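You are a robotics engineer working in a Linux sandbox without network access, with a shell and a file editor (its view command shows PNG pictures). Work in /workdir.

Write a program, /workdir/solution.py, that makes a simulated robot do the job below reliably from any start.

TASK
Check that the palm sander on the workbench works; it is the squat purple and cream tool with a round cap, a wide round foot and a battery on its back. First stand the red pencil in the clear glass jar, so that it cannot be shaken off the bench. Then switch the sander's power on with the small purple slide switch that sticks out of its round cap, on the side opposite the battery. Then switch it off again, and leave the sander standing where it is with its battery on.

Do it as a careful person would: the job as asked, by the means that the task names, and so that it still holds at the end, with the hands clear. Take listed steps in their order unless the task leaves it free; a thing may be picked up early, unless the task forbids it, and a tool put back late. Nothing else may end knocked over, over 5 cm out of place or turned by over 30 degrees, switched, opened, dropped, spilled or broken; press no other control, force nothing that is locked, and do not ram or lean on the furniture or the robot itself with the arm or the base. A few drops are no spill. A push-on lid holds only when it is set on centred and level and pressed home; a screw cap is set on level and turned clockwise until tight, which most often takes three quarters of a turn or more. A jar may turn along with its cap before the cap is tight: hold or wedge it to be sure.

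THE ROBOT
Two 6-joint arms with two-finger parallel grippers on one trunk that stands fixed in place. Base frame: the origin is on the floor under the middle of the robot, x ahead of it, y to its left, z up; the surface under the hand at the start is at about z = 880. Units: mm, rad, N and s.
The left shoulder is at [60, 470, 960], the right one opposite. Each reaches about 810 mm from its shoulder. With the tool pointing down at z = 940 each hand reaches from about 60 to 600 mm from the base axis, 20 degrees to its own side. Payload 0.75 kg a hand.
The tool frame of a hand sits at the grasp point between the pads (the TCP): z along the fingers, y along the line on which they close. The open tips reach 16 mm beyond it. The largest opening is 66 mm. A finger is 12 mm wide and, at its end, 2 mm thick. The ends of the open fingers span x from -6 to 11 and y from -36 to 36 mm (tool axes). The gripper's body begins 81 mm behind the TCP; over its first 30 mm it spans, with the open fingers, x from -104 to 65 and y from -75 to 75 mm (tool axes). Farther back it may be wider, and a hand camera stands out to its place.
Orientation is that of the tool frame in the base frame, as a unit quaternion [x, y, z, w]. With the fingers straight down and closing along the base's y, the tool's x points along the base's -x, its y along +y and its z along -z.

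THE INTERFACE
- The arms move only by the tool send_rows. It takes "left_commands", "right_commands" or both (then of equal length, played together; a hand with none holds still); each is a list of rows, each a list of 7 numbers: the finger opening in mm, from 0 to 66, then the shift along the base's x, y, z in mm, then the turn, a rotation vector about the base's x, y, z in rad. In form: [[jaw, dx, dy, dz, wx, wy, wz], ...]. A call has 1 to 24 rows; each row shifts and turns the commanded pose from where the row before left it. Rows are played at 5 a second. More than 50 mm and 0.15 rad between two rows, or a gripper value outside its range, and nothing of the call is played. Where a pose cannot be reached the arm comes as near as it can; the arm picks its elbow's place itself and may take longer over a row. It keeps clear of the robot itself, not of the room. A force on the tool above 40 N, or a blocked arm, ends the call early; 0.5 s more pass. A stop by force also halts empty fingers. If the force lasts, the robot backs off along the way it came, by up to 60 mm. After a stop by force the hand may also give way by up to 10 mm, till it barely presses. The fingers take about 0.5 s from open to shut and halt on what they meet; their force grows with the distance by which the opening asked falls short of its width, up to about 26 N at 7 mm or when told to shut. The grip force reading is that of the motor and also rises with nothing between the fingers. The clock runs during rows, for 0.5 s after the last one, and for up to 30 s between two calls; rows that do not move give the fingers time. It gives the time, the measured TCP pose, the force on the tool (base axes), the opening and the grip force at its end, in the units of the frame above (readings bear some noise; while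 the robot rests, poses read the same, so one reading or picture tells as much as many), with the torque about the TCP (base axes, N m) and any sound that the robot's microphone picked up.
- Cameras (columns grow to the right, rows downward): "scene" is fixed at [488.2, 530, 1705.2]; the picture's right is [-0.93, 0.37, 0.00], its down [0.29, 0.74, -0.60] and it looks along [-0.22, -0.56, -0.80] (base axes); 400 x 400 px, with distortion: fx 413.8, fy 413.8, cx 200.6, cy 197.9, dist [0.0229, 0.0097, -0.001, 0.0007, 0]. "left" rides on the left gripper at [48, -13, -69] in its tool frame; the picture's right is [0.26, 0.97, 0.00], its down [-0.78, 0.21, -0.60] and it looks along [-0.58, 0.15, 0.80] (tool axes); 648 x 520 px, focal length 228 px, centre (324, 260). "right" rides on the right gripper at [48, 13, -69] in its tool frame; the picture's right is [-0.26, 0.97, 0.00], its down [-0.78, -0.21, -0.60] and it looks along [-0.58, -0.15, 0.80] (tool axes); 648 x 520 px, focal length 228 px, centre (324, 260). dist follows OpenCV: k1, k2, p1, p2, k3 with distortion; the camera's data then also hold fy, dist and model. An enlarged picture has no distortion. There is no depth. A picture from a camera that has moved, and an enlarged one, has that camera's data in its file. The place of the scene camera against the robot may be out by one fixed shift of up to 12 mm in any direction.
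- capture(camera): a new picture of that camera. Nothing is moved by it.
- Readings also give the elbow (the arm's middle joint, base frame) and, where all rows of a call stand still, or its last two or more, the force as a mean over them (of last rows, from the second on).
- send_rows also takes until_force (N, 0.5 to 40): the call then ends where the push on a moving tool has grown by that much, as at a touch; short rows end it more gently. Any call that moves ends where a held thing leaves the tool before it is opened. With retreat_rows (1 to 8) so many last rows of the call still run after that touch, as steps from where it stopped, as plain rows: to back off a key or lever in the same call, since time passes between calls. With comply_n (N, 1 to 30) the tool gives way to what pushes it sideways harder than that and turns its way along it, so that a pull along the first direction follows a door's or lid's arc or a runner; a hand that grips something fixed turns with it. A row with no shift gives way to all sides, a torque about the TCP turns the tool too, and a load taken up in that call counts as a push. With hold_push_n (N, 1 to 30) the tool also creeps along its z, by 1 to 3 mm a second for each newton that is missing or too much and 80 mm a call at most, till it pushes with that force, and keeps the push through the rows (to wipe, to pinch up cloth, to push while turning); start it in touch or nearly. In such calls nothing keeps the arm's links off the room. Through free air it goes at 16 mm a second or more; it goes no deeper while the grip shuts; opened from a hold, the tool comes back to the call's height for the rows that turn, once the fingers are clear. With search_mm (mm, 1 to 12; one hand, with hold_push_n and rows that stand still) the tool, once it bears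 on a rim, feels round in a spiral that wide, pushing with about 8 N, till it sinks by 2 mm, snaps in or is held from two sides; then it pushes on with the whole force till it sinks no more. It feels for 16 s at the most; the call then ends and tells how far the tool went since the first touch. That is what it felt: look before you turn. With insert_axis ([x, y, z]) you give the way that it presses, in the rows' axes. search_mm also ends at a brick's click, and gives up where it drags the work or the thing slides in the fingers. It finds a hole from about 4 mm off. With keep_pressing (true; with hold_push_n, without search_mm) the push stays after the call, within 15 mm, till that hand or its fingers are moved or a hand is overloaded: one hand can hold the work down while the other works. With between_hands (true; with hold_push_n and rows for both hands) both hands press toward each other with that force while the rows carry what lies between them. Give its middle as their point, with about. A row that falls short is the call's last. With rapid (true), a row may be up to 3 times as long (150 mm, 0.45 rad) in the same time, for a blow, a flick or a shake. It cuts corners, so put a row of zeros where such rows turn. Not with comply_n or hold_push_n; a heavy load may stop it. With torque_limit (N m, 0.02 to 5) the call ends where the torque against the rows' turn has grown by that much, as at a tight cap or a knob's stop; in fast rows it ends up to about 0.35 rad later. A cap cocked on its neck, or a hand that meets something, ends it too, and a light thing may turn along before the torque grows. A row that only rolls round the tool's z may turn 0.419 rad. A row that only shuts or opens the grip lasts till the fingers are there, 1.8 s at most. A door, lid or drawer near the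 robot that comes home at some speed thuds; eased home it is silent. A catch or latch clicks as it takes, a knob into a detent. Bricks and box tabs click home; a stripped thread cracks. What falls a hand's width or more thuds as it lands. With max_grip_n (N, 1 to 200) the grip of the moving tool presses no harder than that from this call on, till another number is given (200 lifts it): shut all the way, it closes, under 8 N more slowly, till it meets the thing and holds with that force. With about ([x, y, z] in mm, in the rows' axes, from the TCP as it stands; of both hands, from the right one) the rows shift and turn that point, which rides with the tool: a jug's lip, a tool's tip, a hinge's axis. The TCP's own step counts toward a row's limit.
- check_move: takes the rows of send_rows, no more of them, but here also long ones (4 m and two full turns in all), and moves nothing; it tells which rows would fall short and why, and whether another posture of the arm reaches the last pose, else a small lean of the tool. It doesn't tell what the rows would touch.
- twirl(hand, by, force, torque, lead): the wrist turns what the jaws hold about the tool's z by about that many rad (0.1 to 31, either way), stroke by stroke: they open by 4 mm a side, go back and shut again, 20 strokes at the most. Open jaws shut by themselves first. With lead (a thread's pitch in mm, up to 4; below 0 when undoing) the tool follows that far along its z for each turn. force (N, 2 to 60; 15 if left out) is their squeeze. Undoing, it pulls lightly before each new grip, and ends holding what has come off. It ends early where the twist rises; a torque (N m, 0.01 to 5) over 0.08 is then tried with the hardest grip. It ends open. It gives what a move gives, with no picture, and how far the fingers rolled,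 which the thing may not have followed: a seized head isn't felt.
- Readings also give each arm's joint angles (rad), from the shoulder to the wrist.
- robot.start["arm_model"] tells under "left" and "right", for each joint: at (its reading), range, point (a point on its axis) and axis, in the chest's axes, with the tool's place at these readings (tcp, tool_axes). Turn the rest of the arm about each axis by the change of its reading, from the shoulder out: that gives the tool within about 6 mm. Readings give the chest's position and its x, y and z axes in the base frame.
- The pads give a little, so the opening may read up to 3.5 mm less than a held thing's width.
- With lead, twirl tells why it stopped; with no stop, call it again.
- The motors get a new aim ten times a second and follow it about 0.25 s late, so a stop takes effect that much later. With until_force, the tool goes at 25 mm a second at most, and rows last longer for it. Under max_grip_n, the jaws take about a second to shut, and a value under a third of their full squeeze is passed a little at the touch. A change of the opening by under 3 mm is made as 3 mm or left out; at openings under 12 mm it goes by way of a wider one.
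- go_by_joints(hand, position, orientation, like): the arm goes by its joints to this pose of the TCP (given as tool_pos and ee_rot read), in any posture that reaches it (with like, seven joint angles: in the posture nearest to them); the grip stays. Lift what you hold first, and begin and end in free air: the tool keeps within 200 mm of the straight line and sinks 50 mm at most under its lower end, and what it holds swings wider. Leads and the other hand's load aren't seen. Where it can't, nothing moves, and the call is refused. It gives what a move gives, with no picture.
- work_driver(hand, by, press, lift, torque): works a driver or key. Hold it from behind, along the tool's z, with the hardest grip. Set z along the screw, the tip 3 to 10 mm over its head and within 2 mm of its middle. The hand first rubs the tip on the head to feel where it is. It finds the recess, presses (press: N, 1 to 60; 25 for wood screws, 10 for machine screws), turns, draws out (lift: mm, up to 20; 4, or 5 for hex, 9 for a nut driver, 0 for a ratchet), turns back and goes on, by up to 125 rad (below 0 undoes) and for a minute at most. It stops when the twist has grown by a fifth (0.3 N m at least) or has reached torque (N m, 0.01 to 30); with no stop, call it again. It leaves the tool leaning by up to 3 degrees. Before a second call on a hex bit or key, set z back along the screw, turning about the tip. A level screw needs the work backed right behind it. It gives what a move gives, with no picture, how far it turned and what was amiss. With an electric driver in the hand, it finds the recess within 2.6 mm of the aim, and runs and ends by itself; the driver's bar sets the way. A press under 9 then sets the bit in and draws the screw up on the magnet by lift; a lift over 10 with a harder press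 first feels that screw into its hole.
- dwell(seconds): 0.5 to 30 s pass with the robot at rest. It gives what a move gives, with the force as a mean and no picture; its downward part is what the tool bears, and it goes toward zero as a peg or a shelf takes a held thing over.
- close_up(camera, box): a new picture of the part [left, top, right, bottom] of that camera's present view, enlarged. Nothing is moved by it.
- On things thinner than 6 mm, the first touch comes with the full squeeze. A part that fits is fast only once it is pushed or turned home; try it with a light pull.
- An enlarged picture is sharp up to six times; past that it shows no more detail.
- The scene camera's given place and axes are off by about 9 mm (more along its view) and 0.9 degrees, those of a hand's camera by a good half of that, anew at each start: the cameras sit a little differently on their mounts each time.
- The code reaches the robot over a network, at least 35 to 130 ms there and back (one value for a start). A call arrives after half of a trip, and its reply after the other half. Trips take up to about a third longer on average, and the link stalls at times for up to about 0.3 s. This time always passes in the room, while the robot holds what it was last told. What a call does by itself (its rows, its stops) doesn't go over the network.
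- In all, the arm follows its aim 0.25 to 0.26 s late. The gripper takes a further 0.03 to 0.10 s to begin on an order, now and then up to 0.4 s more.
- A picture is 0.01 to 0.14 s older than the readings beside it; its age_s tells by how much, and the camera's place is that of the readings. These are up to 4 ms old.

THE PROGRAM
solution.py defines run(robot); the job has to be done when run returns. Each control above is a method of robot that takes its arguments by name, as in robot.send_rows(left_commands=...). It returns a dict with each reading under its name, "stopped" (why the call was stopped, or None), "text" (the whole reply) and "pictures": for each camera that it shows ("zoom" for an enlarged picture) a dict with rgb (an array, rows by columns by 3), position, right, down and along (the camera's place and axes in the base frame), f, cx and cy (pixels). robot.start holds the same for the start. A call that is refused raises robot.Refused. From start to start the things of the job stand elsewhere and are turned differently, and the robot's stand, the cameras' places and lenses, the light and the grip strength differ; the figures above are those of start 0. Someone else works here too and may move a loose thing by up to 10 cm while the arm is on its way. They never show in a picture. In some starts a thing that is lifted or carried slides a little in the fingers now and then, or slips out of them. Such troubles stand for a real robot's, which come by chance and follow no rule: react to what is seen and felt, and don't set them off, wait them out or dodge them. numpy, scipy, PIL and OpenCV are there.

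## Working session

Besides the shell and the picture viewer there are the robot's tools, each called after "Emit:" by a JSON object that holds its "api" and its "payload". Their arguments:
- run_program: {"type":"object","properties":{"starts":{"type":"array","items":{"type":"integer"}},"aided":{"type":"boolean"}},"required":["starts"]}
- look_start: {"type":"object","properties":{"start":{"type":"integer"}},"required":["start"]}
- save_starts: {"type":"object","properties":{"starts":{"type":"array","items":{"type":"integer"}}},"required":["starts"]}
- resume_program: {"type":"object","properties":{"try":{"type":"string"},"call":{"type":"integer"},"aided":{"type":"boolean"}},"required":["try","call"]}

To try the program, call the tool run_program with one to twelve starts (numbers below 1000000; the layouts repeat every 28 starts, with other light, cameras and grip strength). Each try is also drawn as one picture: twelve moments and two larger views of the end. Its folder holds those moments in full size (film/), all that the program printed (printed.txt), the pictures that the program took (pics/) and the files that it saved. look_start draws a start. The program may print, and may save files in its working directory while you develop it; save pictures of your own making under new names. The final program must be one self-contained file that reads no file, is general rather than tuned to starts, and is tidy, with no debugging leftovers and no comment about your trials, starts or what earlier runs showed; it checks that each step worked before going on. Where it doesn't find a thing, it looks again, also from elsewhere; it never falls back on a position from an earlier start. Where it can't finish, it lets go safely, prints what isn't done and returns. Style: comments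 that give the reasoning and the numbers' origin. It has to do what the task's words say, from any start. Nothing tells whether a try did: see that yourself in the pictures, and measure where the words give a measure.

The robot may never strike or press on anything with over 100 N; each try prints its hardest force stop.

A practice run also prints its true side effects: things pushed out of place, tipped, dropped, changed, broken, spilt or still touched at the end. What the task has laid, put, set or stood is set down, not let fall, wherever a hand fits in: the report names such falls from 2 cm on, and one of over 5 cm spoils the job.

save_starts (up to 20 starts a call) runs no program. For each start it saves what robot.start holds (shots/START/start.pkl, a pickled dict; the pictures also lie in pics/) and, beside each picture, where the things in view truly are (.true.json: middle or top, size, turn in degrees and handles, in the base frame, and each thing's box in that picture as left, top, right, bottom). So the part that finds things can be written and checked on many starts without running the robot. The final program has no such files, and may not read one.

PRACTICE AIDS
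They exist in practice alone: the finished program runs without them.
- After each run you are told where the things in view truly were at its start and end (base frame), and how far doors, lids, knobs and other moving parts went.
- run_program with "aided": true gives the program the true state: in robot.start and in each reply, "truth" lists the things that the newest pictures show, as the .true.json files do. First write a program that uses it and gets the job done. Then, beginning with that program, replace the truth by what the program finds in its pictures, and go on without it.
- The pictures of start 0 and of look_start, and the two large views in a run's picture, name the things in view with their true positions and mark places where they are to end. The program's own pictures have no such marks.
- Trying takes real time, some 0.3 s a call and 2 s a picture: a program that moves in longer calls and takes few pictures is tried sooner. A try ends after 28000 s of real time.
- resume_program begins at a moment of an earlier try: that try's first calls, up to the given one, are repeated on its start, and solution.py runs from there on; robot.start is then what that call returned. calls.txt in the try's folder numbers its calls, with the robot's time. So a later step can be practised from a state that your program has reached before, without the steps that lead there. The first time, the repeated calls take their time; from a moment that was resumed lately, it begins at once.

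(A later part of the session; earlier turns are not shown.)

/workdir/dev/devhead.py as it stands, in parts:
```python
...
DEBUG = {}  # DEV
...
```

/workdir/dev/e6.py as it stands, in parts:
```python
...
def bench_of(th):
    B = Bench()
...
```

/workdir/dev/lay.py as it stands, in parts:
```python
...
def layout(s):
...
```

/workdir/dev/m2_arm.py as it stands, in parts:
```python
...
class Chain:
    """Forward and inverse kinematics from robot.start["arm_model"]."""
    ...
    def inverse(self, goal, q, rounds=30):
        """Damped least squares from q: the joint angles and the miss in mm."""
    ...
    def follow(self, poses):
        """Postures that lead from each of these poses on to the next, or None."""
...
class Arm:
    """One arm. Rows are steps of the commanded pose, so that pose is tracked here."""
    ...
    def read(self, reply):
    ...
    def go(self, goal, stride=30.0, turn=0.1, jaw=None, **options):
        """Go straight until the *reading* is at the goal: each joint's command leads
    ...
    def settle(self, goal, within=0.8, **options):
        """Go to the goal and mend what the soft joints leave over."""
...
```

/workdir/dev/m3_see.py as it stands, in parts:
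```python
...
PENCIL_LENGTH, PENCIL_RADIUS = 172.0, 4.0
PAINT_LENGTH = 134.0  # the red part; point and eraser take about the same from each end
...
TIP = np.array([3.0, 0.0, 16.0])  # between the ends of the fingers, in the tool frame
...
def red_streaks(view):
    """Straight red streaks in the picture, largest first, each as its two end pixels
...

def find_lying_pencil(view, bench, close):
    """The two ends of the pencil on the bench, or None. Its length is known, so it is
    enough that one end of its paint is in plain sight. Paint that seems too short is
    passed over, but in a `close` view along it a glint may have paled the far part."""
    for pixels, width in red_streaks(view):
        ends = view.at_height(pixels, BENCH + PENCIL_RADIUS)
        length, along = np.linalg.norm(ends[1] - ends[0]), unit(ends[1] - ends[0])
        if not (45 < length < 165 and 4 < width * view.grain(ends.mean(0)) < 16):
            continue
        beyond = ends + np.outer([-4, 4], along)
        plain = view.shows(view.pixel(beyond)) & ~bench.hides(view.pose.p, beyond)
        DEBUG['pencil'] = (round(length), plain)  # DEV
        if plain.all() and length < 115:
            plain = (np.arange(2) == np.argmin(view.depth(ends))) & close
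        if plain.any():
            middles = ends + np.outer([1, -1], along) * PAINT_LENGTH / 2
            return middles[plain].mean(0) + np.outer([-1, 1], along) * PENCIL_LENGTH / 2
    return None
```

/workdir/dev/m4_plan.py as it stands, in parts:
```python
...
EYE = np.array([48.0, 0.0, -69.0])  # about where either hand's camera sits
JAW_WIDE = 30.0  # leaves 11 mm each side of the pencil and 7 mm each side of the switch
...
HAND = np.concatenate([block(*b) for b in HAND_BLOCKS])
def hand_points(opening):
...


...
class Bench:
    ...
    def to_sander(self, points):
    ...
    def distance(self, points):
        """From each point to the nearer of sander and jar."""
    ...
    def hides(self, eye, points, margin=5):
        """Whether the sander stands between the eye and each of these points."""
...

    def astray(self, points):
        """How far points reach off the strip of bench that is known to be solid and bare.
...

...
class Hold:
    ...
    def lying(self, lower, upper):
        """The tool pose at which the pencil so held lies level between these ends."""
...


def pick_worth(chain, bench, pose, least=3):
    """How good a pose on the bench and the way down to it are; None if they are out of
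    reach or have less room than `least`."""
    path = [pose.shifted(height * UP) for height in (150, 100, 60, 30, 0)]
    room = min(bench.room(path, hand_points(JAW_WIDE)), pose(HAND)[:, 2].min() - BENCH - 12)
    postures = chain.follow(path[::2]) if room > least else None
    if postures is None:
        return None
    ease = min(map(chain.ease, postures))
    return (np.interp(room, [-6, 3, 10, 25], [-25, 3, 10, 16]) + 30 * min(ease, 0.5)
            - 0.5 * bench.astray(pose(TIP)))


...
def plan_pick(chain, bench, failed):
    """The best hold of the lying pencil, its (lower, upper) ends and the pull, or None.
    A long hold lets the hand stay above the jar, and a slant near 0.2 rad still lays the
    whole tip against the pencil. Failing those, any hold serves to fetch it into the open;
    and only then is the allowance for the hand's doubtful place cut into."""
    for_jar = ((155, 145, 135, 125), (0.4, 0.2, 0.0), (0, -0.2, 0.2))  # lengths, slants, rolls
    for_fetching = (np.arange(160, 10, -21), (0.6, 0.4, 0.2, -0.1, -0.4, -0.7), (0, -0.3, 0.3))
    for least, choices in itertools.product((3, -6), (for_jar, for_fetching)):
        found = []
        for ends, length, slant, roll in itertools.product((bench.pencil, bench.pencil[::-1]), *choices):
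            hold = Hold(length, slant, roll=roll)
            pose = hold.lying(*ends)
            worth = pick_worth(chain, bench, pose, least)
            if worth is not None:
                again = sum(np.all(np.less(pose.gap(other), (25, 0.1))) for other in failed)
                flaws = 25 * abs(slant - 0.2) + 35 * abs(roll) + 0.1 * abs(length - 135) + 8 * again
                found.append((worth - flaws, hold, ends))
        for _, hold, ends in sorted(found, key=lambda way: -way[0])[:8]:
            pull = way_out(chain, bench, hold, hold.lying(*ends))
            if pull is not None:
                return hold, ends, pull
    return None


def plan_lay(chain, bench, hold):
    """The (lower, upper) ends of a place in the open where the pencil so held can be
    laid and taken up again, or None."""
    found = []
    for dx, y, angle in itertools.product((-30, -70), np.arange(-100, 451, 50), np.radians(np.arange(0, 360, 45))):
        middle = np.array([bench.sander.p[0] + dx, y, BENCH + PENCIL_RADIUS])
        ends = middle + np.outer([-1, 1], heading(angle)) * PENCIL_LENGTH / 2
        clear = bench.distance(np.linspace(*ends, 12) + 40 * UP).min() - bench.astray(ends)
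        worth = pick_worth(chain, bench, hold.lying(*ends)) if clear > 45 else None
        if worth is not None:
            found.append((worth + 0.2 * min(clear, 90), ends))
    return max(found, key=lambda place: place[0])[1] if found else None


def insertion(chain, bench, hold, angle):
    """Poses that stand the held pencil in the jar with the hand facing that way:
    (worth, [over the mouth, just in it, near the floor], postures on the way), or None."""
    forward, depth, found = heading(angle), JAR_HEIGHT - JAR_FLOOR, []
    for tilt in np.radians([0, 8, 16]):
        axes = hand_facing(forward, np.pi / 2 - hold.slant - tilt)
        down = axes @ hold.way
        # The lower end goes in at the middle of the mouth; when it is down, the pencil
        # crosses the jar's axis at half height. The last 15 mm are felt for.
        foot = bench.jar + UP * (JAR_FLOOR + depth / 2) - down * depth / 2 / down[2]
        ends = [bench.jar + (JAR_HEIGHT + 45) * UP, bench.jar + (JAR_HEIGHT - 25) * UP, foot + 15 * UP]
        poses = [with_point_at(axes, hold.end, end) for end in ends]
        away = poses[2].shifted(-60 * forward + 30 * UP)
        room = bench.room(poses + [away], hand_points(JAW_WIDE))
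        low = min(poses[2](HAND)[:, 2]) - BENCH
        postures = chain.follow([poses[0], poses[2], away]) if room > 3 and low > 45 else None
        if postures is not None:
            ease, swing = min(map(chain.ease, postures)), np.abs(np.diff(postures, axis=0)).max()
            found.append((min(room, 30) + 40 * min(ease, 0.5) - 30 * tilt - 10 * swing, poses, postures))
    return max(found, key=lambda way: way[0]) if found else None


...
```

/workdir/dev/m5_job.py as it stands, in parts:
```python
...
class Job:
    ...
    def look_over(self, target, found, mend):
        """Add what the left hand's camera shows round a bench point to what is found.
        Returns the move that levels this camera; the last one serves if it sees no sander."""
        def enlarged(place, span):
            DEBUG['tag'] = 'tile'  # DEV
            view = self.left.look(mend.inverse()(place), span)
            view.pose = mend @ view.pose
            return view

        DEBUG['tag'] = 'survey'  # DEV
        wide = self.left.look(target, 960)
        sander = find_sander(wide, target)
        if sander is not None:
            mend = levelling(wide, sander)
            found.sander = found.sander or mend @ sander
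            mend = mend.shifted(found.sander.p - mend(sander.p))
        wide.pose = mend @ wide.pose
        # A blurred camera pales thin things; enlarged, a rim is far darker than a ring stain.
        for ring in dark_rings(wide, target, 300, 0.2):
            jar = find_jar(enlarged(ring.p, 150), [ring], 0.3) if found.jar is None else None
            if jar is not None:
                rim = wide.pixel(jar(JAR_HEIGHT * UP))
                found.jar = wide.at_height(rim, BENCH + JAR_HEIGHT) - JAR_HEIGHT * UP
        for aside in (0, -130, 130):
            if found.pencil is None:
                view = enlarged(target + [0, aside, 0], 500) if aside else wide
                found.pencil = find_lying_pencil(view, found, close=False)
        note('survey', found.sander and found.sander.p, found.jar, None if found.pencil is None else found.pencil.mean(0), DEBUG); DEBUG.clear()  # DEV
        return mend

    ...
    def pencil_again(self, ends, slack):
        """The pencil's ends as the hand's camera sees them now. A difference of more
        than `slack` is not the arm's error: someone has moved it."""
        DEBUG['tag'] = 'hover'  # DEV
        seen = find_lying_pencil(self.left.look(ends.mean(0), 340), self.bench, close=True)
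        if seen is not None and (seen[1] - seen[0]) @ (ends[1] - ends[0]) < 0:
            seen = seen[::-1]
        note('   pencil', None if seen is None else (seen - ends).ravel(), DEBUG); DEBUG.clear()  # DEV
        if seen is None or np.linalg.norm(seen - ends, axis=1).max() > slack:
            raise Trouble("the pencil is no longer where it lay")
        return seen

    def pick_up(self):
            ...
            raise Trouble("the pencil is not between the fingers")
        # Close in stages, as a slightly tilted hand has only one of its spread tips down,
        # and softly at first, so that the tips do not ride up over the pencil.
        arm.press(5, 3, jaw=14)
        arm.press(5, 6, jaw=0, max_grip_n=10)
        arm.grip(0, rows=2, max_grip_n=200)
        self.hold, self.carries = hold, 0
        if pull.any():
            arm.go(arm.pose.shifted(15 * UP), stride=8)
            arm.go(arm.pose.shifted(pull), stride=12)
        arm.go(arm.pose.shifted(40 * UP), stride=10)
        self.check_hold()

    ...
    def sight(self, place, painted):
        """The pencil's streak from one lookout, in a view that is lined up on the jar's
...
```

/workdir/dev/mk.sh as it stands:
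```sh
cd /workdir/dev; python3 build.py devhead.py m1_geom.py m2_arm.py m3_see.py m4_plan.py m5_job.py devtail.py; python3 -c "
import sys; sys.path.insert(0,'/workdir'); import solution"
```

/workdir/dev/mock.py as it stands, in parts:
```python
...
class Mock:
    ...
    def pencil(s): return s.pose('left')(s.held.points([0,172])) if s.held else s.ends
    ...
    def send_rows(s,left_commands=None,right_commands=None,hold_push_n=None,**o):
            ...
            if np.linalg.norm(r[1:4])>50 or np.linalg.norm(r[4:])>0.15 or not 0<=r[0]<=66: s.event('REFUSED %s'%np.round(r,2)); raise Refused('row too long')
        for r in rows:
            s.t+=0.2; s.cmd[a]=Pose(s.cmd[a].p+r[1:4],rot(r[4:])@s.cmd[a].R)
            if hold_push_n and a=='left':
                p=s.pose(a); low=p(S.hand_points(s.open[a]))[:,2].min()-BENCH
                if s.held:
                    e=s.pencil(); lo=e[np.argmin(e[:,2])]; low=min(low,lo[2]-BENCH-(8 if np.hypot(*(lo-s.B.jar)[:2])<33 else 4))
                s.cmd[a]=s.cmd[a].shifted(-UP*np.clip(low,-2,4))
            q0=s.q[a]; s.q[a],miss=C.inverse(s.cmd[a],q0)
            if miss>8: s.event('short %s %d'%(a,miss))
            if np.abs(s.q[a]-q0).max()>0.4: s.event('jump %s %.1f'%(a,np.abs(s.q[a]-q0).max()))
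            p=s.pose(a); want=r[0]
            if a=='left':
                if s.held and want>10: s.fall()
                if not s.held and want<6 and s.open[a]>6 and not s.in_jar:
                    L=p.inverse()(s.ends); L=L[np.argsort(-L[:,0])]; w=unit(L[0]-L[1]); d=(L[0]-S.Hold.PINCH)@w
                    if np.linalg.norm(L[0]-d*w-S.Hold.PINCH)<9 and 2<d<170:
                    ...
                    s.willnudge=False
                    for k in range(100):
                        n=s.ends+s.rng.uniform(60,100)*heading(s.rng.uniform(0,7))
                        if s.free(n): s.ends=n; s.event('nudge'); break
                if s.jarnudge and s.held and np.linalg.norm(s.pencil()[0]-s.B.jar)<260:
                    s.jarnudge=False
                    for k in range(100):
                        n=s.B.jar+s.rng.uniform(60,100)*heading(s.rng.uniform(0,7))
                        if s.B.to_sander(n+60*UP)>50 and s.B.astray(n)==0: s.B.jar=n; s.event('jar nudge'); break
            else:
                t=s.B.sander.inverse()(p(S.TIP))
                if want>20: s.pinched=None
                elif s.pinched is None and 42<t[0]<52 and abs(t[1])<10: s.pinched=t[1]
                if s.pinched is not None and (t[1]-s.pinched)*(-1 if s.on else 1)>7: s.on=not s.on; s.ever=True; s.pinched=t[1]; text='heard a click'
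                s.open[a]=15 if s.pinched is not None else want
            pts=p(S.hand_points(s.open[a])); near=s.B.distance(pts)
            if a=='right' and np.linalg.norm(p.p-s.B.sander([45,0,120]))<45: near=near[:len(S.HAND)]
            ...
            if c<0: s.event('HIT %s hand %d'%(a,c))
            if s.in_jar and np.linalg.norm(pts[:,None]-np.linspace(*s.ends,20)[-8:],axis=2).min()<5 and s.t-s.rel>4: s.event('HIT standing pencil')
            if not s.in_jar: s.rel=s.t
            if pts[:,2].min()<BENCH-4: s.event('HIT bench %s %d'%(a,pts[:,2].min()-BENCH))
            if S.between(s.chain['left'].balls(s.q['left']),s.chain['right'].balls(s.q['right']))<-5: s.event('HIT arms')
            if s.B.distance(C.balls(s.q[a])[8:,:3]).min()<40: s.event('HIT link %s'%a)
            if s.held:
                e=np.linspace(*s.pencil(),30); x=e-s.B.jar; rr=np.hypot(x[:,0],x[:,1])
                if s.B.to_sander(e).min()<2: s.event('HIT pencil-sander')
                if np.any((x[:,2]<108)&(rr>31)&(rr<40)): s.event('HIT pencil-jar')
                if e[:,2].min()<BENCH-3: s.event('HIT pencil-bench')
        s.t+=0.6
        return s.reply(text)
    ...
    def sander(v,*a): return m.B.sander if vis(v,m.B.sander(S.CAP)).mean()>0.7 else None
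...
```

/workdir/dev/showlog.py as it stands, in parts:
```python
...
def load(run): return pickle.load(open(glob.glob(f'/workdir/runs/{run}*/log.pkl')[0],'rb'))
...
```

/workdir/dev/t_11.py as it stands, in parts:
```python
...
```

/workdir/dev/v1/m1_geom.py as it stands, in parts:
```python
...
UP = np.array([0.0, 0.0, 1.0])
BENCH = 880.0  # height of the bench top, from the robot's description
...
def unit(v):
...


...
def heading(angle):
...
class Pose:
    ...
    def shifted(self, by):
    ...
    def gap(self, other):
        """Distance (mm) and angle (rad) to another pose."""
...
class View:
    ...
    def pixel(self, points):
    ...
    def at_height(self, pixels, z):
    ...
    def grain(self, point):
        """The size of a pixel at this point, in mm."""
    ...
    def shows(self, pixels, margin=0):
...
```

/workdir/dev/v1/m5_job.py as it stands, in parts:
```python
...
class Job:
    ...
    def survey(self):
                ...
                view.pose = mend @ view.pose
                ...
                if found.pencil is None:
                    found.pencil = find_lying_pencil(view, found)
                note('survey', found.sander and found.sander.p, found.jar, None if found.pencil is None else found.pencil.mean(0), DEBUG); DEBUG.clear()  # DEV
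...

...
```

```bash
cd /workdir/dev && export OMP_NUM_THREADS=1 OPENBLAS_NUM_THREADS=1; for a in "11 291" "18 242" ; do echo "== $a"; python3 mock.py one $a | cut -c1-150 | grep -E '^(travel|##|pick|TROU|survey|stage|pressed|   pencil|   moved)' | uniq | head -34 ; done; sed -i "s/if s.B.to_sander(e).min()<2: s.event('HIT pencil-sander')/if s.B.to_sander(e).min()<2: s.event('HIT pencil-sander %s'%p.p.round())/" mock.py; python3 mock.py one 23 0 | grep -E -A3 '^pick|^pressed' | cut -c1-150
```

```text
== 11 291
travel right [ 280. -423. 1180.] rise 0 1
travel left [ 292.7  160.  1207.3] rise 0 1
survey [550. -30. 880.] None [437. 103. 884.] {'pencil': (134, array([ True,  True]))}
travel left [ 332.7  300.  1207.3] rise 0 1
survey [550. -30. 880.] [513. 271. 880.] [437. 103. 884.] {}
travel left [ 455.   460.  1022.8] rise 0 1
pick 125 11.46 0 [0. 0. 0.]
travel left [ 430.1  146.8 1045.2] rise 0 1
   pencil [-0.  0.  0. -0.  0.  0.] {'fingers': 1, 'pencil': (134, array([ True,  True]))}
   pencil [ 0.  0.  0.  0. -0.  0.] {'pencil': (122, array([False,  True]))}
## nudge
   pencil None {'pencil': (78, array([False, False]))}
TROUBLE the pencil is no longer where it lay
travel right [ 280. -423. 1180.] rise 0 1
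travel left [ 292.7  160.  1207.3] rise 90 1
survey [550. -30. 880.] None [522.4 130.5 884. ] {'pencil': (134, array([False,  True]))}
travel left [ 332.7  300.  1207.3] rise 0 1
survey [550. -30. 880.] [513. 271. 880.] [522.4 130.5 884. ] {}
pick 160 -22.92 -0.30 [-39.   22.5   0. ]
travel left [ 507.6  201.2 1045.7] rise 0 1
   pencil None {}
TROUBLE the pencil is no longer where it lay
travel right [ 280. -423. 1180.] rise 0 1
travel left [ 292.7  160.  1207.3] rise 0 1
survey [550. -30. 880.] None [522.4 130.5 884. ] {'pencil': (134, array([False,  True]))}
travel left [ 332.7  300.  1207.3] rise 0 1
survey [550. -30. 880.] [513. 271. 880.] [522.4 130.5 884. ] {}
pick 160 -22.92 -0.30 [-39.   22.5   0. ]
travel left [ 507.6  201.2 1045.7] rise 0 1
   pencil None {}
TROUBLE the pencil is no longer where it lay
travel right [ 280. -423. 1180.] rise 0 1
travel left [ 292.7  160.  1207.3] rise 0 1
survey [550. -30. 880.] None [522.4 130.5 884. ] {'pencil': (134, array([False,  True]))}
== 18 242
travel right [ 279.9 -423.  1180. ] rise 0 1
travel left [ 292.7  160.  1207.3] rise 0 1
survey [ 450. -130.  880.] [421. 163. 880.] [315. 196. 884.] {'pencil': (134, array([ True,  True]))}
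travel left [ 355.   420.  1022.8] rise 0 1
pick 135 11.46 0 [0. 0. 0.]
travel left [ 292.9  146.4 1045.2] rise 0 1
   pencil [0. 0. 0. 0. 0. 0.] {'fingers': 1, 'pencil': (134, array([ True,  True]))}
   pencil [0. 0. 0. 0. 0. 0.] {'pencil': (117, array([False,  True]))}
   pencil [ 0. -0.  0.  0. -0.  0.] {'pencil': (99, array([False,  True]))}
pressed [-0.5 -0.3  0.9]
   pencil [0. 0. 0. 0. 0. 0.] {'pencil': (90, array([False,  True]))}
## jar nudge
## HIT left hand -6
## HIT pencil-jar
## HIT left hand -6
## HIT pencil-jar
## HIT left hand -6
## HIT pencil-jar
## HIT left hand -6
## HIT pencil-jar
## HIT left hand -6
## HIT pencil-jar
## HIT left hand -6
## HIT pencil-jar
## HIT left hand -6
## HIT pencil-jar
## HIT left hand -6
## HIT pencil-jar
## HIT left hand -6
## HIT pencil-jar
travel right [ 279.9 -423.  1180. ] rise 0 1
travel left [ 423.9  173.8 1173.3] rise 150 1
travel right [ 421.   -18.9 1161. ] rise 0 1
   moved [-61.5  38.5   0. ] [0. 0. 0.]
pick 125 11.46 0 [-13.    7.5   0. ]
travel left [ 413.8  110.  1045.2] rise 0 1
  look 4 hover left t 27.20 [ 413.4  110.6 1047.2] open 30.00
   pencil [ 0. -0.  0. -0. -0.  0.] {'fingers': 1, 'pencil': (134, array([ True, False]))}
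--
pressed [-0.5 -0.5  0.9]
  look 7 hover left t 38.30 [413.3 109.5 896.1] open 30.00
   pencil [0. 0. 0. 0. 0. 0.] {'pencil': (98, array([ True, False]))}
   aside -0.21
```

```bash
cd /workdir/dev && python3 - <<'E'
s=open('m4_plan.py').read()
old=s[s.index("def pick_worth"):s.index("    postures = chain.follow(path[::2]) if room > least")]
new='''def pick_worth(chain, bench, hold, ends, least=3):
    """How good that hold on the bench and the way down to it are. None if they are out of
    reach, have less room than `least`, or show the camera under 60 mm of the paint."""
    pose, paint = hold.lying(*ends), np.linspace(*ends, 18)[2:-2]  # points 10 mm apart
    path = [pose.shifted(height * UP) for height in (150, 100, 60, 30, 0)]
    for above in path[::4]:
        x, _, z = (above.inverse()(paint) - EYE).T
        if np.sum((x < 0.15 * z) & ~bench.hides(above(EYE), paint)) < 7:
            return None
    room = min(bench.room(path, hand_points(JAW_WIDE)), pose(HAND)[:, 2].min() - BENCH - 12)
'''
s=s.replace(old,new)
s=s.replace('''            pose = hold.lying(*ends)
            worth = pick_worth(chain, bench, pose, least)
            if worth is not None:
                again = sum(np.all(np.less(pose.gap(other), (25, 0.1))) for other in failed)
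''','''            worth = pick_worth(chain, bench, hold, ends, least)
            if worth is not None:
                again = sum(np.all(np.less(hold.lying(*ends).gap(pose), (25, 0.1))) for pose in failed)
''')
s=s.replace("worth = pick_worth(chain, bench, hold.lying(*ends)) if clear","worth = pick_worth(chain, bench, hold, ends) if clear")
open('m4_plan.py','w').write(s)
E
sh mk.sh; export OMP_NUM_THREADS=1 OPENBLAS_NUM_THREADS=1; python3 mock.py one 23 0 | grep -E -B3 -A3 '^## HIT' | cut -c1-150;  python3 mock.py one 11 291 | grep -E '^(ok|FAIL|pick|TROU)' | cut -c1-150; python3 t_11.py | cut -d'|' -f2 | paste - - - -
```

```text
  look 7 hover left t 38.30 [413.3 109.5 896.1] open 30.00
   pencil [0. 0. 0. 0. 0. 0.] {'pencil': (98, array([ True, False]))}
   aside -0.21
## HIT pencil-sander [416. 107. 929.]
travel right [ 279.7 -422.9 1180. ] rise 0 1
travel left [ 388.   253.2 1163.3] rise 150 1
travel right [ 388.    10.3 1194.4] rise 0 1
ok  11 291 t 241 cpu 3 ['nudge'] ['the pencil is no longer where it lay']
pick 125 11.46 0 [0. 0. 0.]
TROUBLE the pencil is no longer where it lay
pick 118 -5.73 -0.30 [-39.   22.5   0. ]
 pick 145 0.2 0 [0. 0. 0.] 15	 pick 135 0.2 0 [0. 0. 0.] 47	 pick 135 0.2 0 [0. 0. 0.] 103	 pick 135 0.2 0 [0. 0. 0.] 22
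 pick 135 0.0 0 [0. 0. 0.] 26	 pick 135 0.2 0 [0. 0. 0.] 40	 pick 135 0.2 0 [0. 0. 0.] 31	 pick 135 0.2 0 [0. 0. 0.] 54
 pick 135 0.2 0 [0. 0. 0.] 13	 pick 135 0.2 0 [0. 0. 0.] 71	 pick 135 0.2 0 [0. 0. 0.] 136	 pick 125 0.2 0 [0. 0. 0.] 30
 pick 135 0.2 0 [0. 0. 0.] 136	 pick 135 0.0 0 [0. 0. 0.] 54	 pick 135 0.2 0 [0. 0. 0.] 41	 pick 135 0.2 0 [0. 0. 0.] 36
 pick 135 0.2 0 [0. 0. 0.] 55	 pick 135 0.2 0 [0. 0. 0.] 77	 pick 135 0.2 0 [0. 0. 0.] 24	 pick 125 0.2 -0.2 [-13.   7.   0.] 3
 pick 125 0.2 0 [0. 0. 0.] 67	 pick 125 0.2 0 [0. 0. 0.] 40	 pick 135 0.2 0 [0. 0. 0.] 59	 pick 125 0.2 0 [-13.   7.   0.] 19
 pick 135 0.2 0 [0. 0. 0.] 72	 pick 125 0.0 0 [0. 0. 0.] 19	 pick 135 0.2 0 [0. 0. 0.] 24	 pick 135 0.2 0 [0. 0. 0.] 26
```

```bash
cd /workdir/dev && python3 - <<'E'
s=open('m5_job.py').read()
s=s.replace('''            arm.go(arm.pose.shifted(15 * UP), stride=8)
            arm.go(arm.pose.shifted(pull), stride=12)
''','''            raised = arm.pose.shifted(12 * UP)
            arm.go(raised, stride=8)
            arm.settle(raised.shifted(pull), within=3, stride=12)
''')
open('m5_job.py','w').write(s)
s=open('mock.py').read()
s=s.replace("q0=s.q[a]; s.q[a],miss=C.inverse(s.cmd[a],q0)","q0=s.q[a]; qc,miss=C.inverse(s.cmd[a],q0); D=1.1*S.Arm.DRAG; s.q[a]=np.clip(q0,qc-D,qc+D)")
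s=s.replace("if s.B.to_sander(n+60*UP)>50 and s.B.astray(n)==0:","if s.B.to_sander(n+60*UP)>50 and s.B.astray(n)==0 and np.linalg.norm((np.r_[p(S.HAND),np.linspace(*s.pencil(),9)]-n)[:,:2],axis=1).min()>60:")
open('mock.py','w').write(s)
E
sh mk.sh; export OMP_NUM_THREADS=1 OPENBLAS_NUM_THREADS=1; (python3 mock.py mc 300 400 > c0.txt 2>&1 &  python3 mock.py mc 400 500 > c1.txt 2>&1; wait); cat c0.txt c1.txt | grep -c '^ok'; cat c0.txt c1.txt | grep -E 'FAIL|HIT|short|jump|REFUSED|Error|line ' | cut -c1-250 | head -50
```

```text
199
ok  9 317 t 140 cpu 2 ['nudge', 'HIT pencil-jar', 'slip-out', 'fell into jar 146'] ['the pencil is no longer where it lay', 'the pencil is not in the fingers']
ok  26 418 t 153 cpu 2 ['slip 0.85', 'HIT pencil-bench'] []
FAIL 0 448 t 82 cpu 2 ['nudge'] ['the pencil is no longer where it lay', 'there is no room to take the pencil', 'there is no room to take the pencil', 'there is no room to take the pencil', 'there is no room to take the pencil', 'there is no room to 
ok  23 471 t 182 cpu 5 ['nudge', 'HIT left hand -3'] ['the pencil is no longer where it lay']
```

```bash
cd /workdir/dev && export OMP_NUM_THREADS=1 OPENBLAS_NUM_THREADS=1; for a in "0 448" "9 317" "23 471" ; do echo "== $a"; python3 mock.py one $a | cut -c1-150 | grep -E '^(travel|##|pick|TROU|survey|stage|pressed|   moved)' | uniq | head -22 | tail -15; done
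```

```text
== 0 448
TROUBLE the pencil is no longer where it lay
travel right [ 280. -423. 1180.] rise 0 1
travel left [ 292.7  160.  1207.3] rise 90 1
survey [450. -30. 880.] [456. 293. 880.] [454.6  60.5 884. ] {'pencil': (134, array([ True,  True]))}
TROUBLE there is no room to take the pencil
travel right [ 280. -423. 1180.] rise 0 1
travel left [ 292.7  160.  1207.3] rise 0 1
survey [450. -30. 880.] [456. 293. 880.] [454.6  60.5 884. ] {'pencil': (134, array([ True,  True]))}
TROUBLE there is no room to take the pencil
travel right [ 280. -423. 1180.] rise 0 1
travel left [ 292.7  160.  1207.3] rise 0 1
survey [450. -30. 880.] [456. 293. 880.] [454.6  60.5 884. ] {'pencil': (134, array([ True,  True]))}
TROUBLE there is no room to take the pencil
travel right [ 280. -423. 1180.] rise 0 1
travel left [ 292.7  160.  1207.3] rise 0 1
== 9 317
TROUBLE the pencil is no longer where it lay
travel right [ 280.  -423.1 1180. ] rise 0 1
travel left [ 292.7  160.  1207.3] rise 90 1
survey [400. -80. 880.] [413. 158. 880.] [339.5  65.2 884. ] {'pencil': (134, array([ True,  True]))}
pick 145 11.46 0 [0. 0. 0.]
travel left [ 287.5   27.4 1045.2] rise 0 1
pressed [ 0.2 -0.1  0.9]
## HIT pencil-jar
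travel right [ 280.  -423.1 1180. ] rise 0 1
travel left [ 415.9  168.8 1183.3] rise 150 3
## slip-out
## fell into jar 146
TROUBLE the pencil is not in the fingers
travel left [ 280.2  422.9 1180. ] rise 0 1
travel right [ 468.3  -24.6 1164.7] rise 0 1
== 23 471
TROUBLE the pencil is no longer where it lay
travel right [ 279.7 -422.9 1180. ] rise 0 1
travel left [ 292.7  160.  1207.3] rise 90 1
survey [400. -80. 880.] [388. 242. 880.] [453.9  89.  884. ] {'pencil': (134, array([ True,  True]))}
pick 97 22.92 0 [-70.   0.   0.]
travel left [ 463.4  104.8 1043.9] rise 0 1
pressed [-0.  -0.2  1.6]
travel right [ 279.7 -422.9 1180. ] rise 0 1
travel left [ 390.6  251.5 1137.4] rise 150 1
travel right [ 388.    10.3 1194.4] rise 0 1
   moved [0. 0. 0.] [0. 0. 0.]
travel right [ 210.5   93.1 1194.4] rise 0 1
   moved [0. 0. 0.] [0. 0. 0.]
stage 0 [  0.2  -0.2 152.7] [-0.  0. -1.]
   moved [0. 0. 0.] [0. 0. 0.]
```

```bash
cd /workdir/dev && python3 - <<'E'
s=open('m3_see.py').read()
old=s[s.index("def find_lying_pencil"):]
new='''def find_lying_pencil(view, bench, expected=None):
    """The two ends of the pencil on the bench, or None. Its length is known, so it is
    enough that one end of its paint is in plain sight. Paint that seems too short is passed
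    over, unless it lies where the pencil is `expected`: a glint may have paled the rest."""
    found = []
    for pixels, width in red_streaks(view):
        ends = view.at_height(pixels, BENCH + PENCIL_RADIUS)
        length, along = np.linalg.norm(ends[1] - ends[0]), unit(ends[1] - ends[0])
        if not (25 < length < 165 and 4 < width * view.grain(ends.mean(0)) < 16):
            continue
        beyond = ends + np.outer([-4, 4], along)
        plain = view.shows(view.pixel(beyond)) & ~bench.hides(view.pose.p, beyond)
        DEBUG['pencil'] = (round(length), plain)  # DEV
        middles = (ends + np.outer([1, -1], along) * PAINT_LENGTH / 2)[plain]
        if plain.all() and length > 115:
            middles = [middles.mean(0)]
        elif expected is None and (plain.all() or length < 45):
            continue
        found += [middle + np.outer([-1, 1], along) * PENCIL_LENGTH / 2 for middle in middles]
    if expected is not None:
        found = sorted(found + [ends[::-1] for ends in found], key=lambda ends: np.linalg.norm(ends - expected))
    return found[0] if found else None
'''
s=s.replace(old,new); open('m3_see.py','w').write(s)
s=open('m5_job.py').read()
s=s.replace("find_lying_pencil(view, found, close=False)","find_lying_pencil(view, found)")
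s=s.replace('''self.bench, close=True)
        if seen is not None and (seen[1] - seen[0]) @ (ends[1] - ends[0]) < 0:
            seen = seen[::-1]
''','''self.bench, ends)
''')
open('m5_job.py','w').write(s)
s=open('m4_plan.py').read()
s=s.replace("reach, have less room than `least`, or show the camera under 60 mm of the paint.","reach, have less room than `least`, or show the camera under 30 mm of the paint.")
s=s.replace('''    pose, paint = hold.lying(*ends), np.linspace(*ends, 18)[2:-2]  # points 10 mm apart
''','''    pose, paint = hold.lying(*ends), np.linspace(*ends, 35)[4:-4]  # points 5 mm apart
''')
s=s.replace('''    for above in path[::4]:
        x, _, z = (above.inverse()(paint) - EYE).T
        if np.sum((x < 0.15 * z) & ~bench.hides(above(EYE), paint)) < 7:
            return None
    room = min(bench.room(path, hand_points(JAW_WIDE)), pose(HAND)[:, 2].min() - BENCH - 12)
    postures = chain.follow(path[::2]) if room > least else None
    if postures is None:
        return None
    ease = min(map(chain.ease, postures))
    return (np.interp(room, [-6, 3, 10, 25], [-25, 3, 10, 16]) + 30 * min(ease, 0.5)
            - 0.5 * bench.astray(pose(TIP)))
''','''    room = min(bench.room(path, hand_points(JAW_WIDE)), pose(HAND)[:, 2].min() - BENCH - 12)
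    postures = chain.follow(path[::2]) if room > least else None
    if postures is None:
        return None
    seen = 60
    for above in path[::4]:
        x, _, z = (above.inverse()(paint) - EYE).T
        seen = min(seen, 5 * np.sum((x < 0.15 * z) & ~bench.hides(above(EYE), paint, 0)))
    worth = np.interp(room, [-6, 3, 10, 25], [-25, 3, 10, 16]) + 30 * min(*map(chain.ease, postures), 0.5)
    return worth + 0.5 * seen - 0.5 * bench.astray(pose(TIP)) if seen >= 30 else None
''')
s=s.replace("room = bench.room(poses + [away], hand_points(JAW_WIDE))","room = bench.room(poses + [poses[2].shifted(-15 * UP), away], hand_points(JAW_WIDE))")
open('m4_plan.py','w').write(s)
E
sh mk.sh; export OMP_NUM_THREADS=1 OPENBLAS_NUM_THREADS=1; python3 mock.py one 0 448 | grep -E '^(ok|FAIL|pick|TROU)' | cut -c1-150 | head; cat > t_pick2.py <<'E'
from mock import *
import itertools
np.set_printoptions(precision=0,suppress=True,linewidth=200)
rng=np.random.default_rng(int(sys.argv[1])); n=0; bad=0; tiers=[0,0]; T=0
for l in range(28):
    C=S.Chain(pickle.load(open(f'/workdir/shots/{l}/start.pkl','rb')),'left'); B=bench_of(layout(l)); e0=B.pencil.copy()
    for k in range(14):
        e=e0+rng.uniform(60,100)*heading(rng.uniform(0,7)); pts=np.linspace(*e,30)
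        if B.distance(pts).min()<5 or pts[:,0].min()<B.sander.p[0]-170: continue
        B.pencil=e; t=time.time(); P=S.plan_pick(C,B,[]); T=max(T,time.time()-t); n+=1
        if P is None: bad+=1; print(l,'NONE rel',(e-B.sander.p)[:,:2].ravel(),'jar rel',(B.jar-B.sander.p)[:2],'sander',B.sander.p[:2],flush=True)
        else: tiers[int(P[0].length<120)]+=1
print(n,bad,tiers,T)
E
python3 t_pick2.py 1 > c0.txt & python3 t_pick2.py 2 > c1.txt; wait; cat c0.txt c1.txt
```

```text
ok  0 448 t 181 cpu 3 ['nudge', 'jar nudge'] ['the pencil is no longer where it lay', 'the jar does not stay in its place']
pick 155 11.46 0 [0. 0. 0.]
TROUBLE the pencil is no longer where it lay
pick 160 34.38 0 [ 0. 30.  0.]
TROUBLE the jar does not stay in its place
4 NONE rel [-71. 182. -86.  10.] jar rel [-22. 187.] sander [450. -80.]
209 1 [180, 28] 3.5481255054473877
23 NONE rel [105. 225.  16.  77.] jar rel [-12. 322.] sander [400. -80.]
211 1 [199, 11] 6.088606595993042
```

```bash
cd /workdir/dev && sed -i 's/(0.6, 0.4, 0.2, -0.1, -0.4, -0.7), (0, -0.3, 0.3))/(0.6, 0.4, 0.2, -0.1, -0.4), (0, -0.25, 0.25, -0.5, 0.5))/' m4_plan.py && sh mk.sh && export OMP_NUM_THREADS=1 OPENBLAS_NUM_THREADS=1; python3 t_pick2.py 1 > c0.txt & python3 t_pick2.py 2 > c1.txt; wait; cat /workdir/dev/c0.txt /workdir/dev/c1.txt
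```

```text
19 NONE rel [ 20.  81. 159. 183.] jar rel [ 31. 293.] sander [450.  70.]
209 1 [181, 27] 3.838405132293701
23 NONE rel [105. 225.  16.  77.] jar rel [-12. 322.] sander [400. -80.]
211 1 [199, 11] 6.204138278961182
```

```bash
cd /workdir/dev && sed -i 's/(0.6, 0.4, 0.2, -0.1, -0.4), (0, -0.25/(0.6, 0.4, 0.2, -0.1, -0.4, -0.7), (0, -0.25/' m4_plan.py && sh mk.sh; export OMP_NUM_THREADS=1 OPENBLAS_NUM_THREADS=1; python3 t_pick2.py 1 > c0.txt & python3 t_pick2.py 2 > c1.txt; wait; cat c0.txt c1.txt
```

```text
19 NONE rel [ 20.  81. 159. 183.] jar rel [ 31. 293.] sander [450.  70.]
209 1 [181, 27] 4.113281011581421
23 NONE rel [105. 225.  16.  77.] jar rel [-12. 322.] sander [400. -80.]
211 1 [199, 11] 6.247457265853882
```

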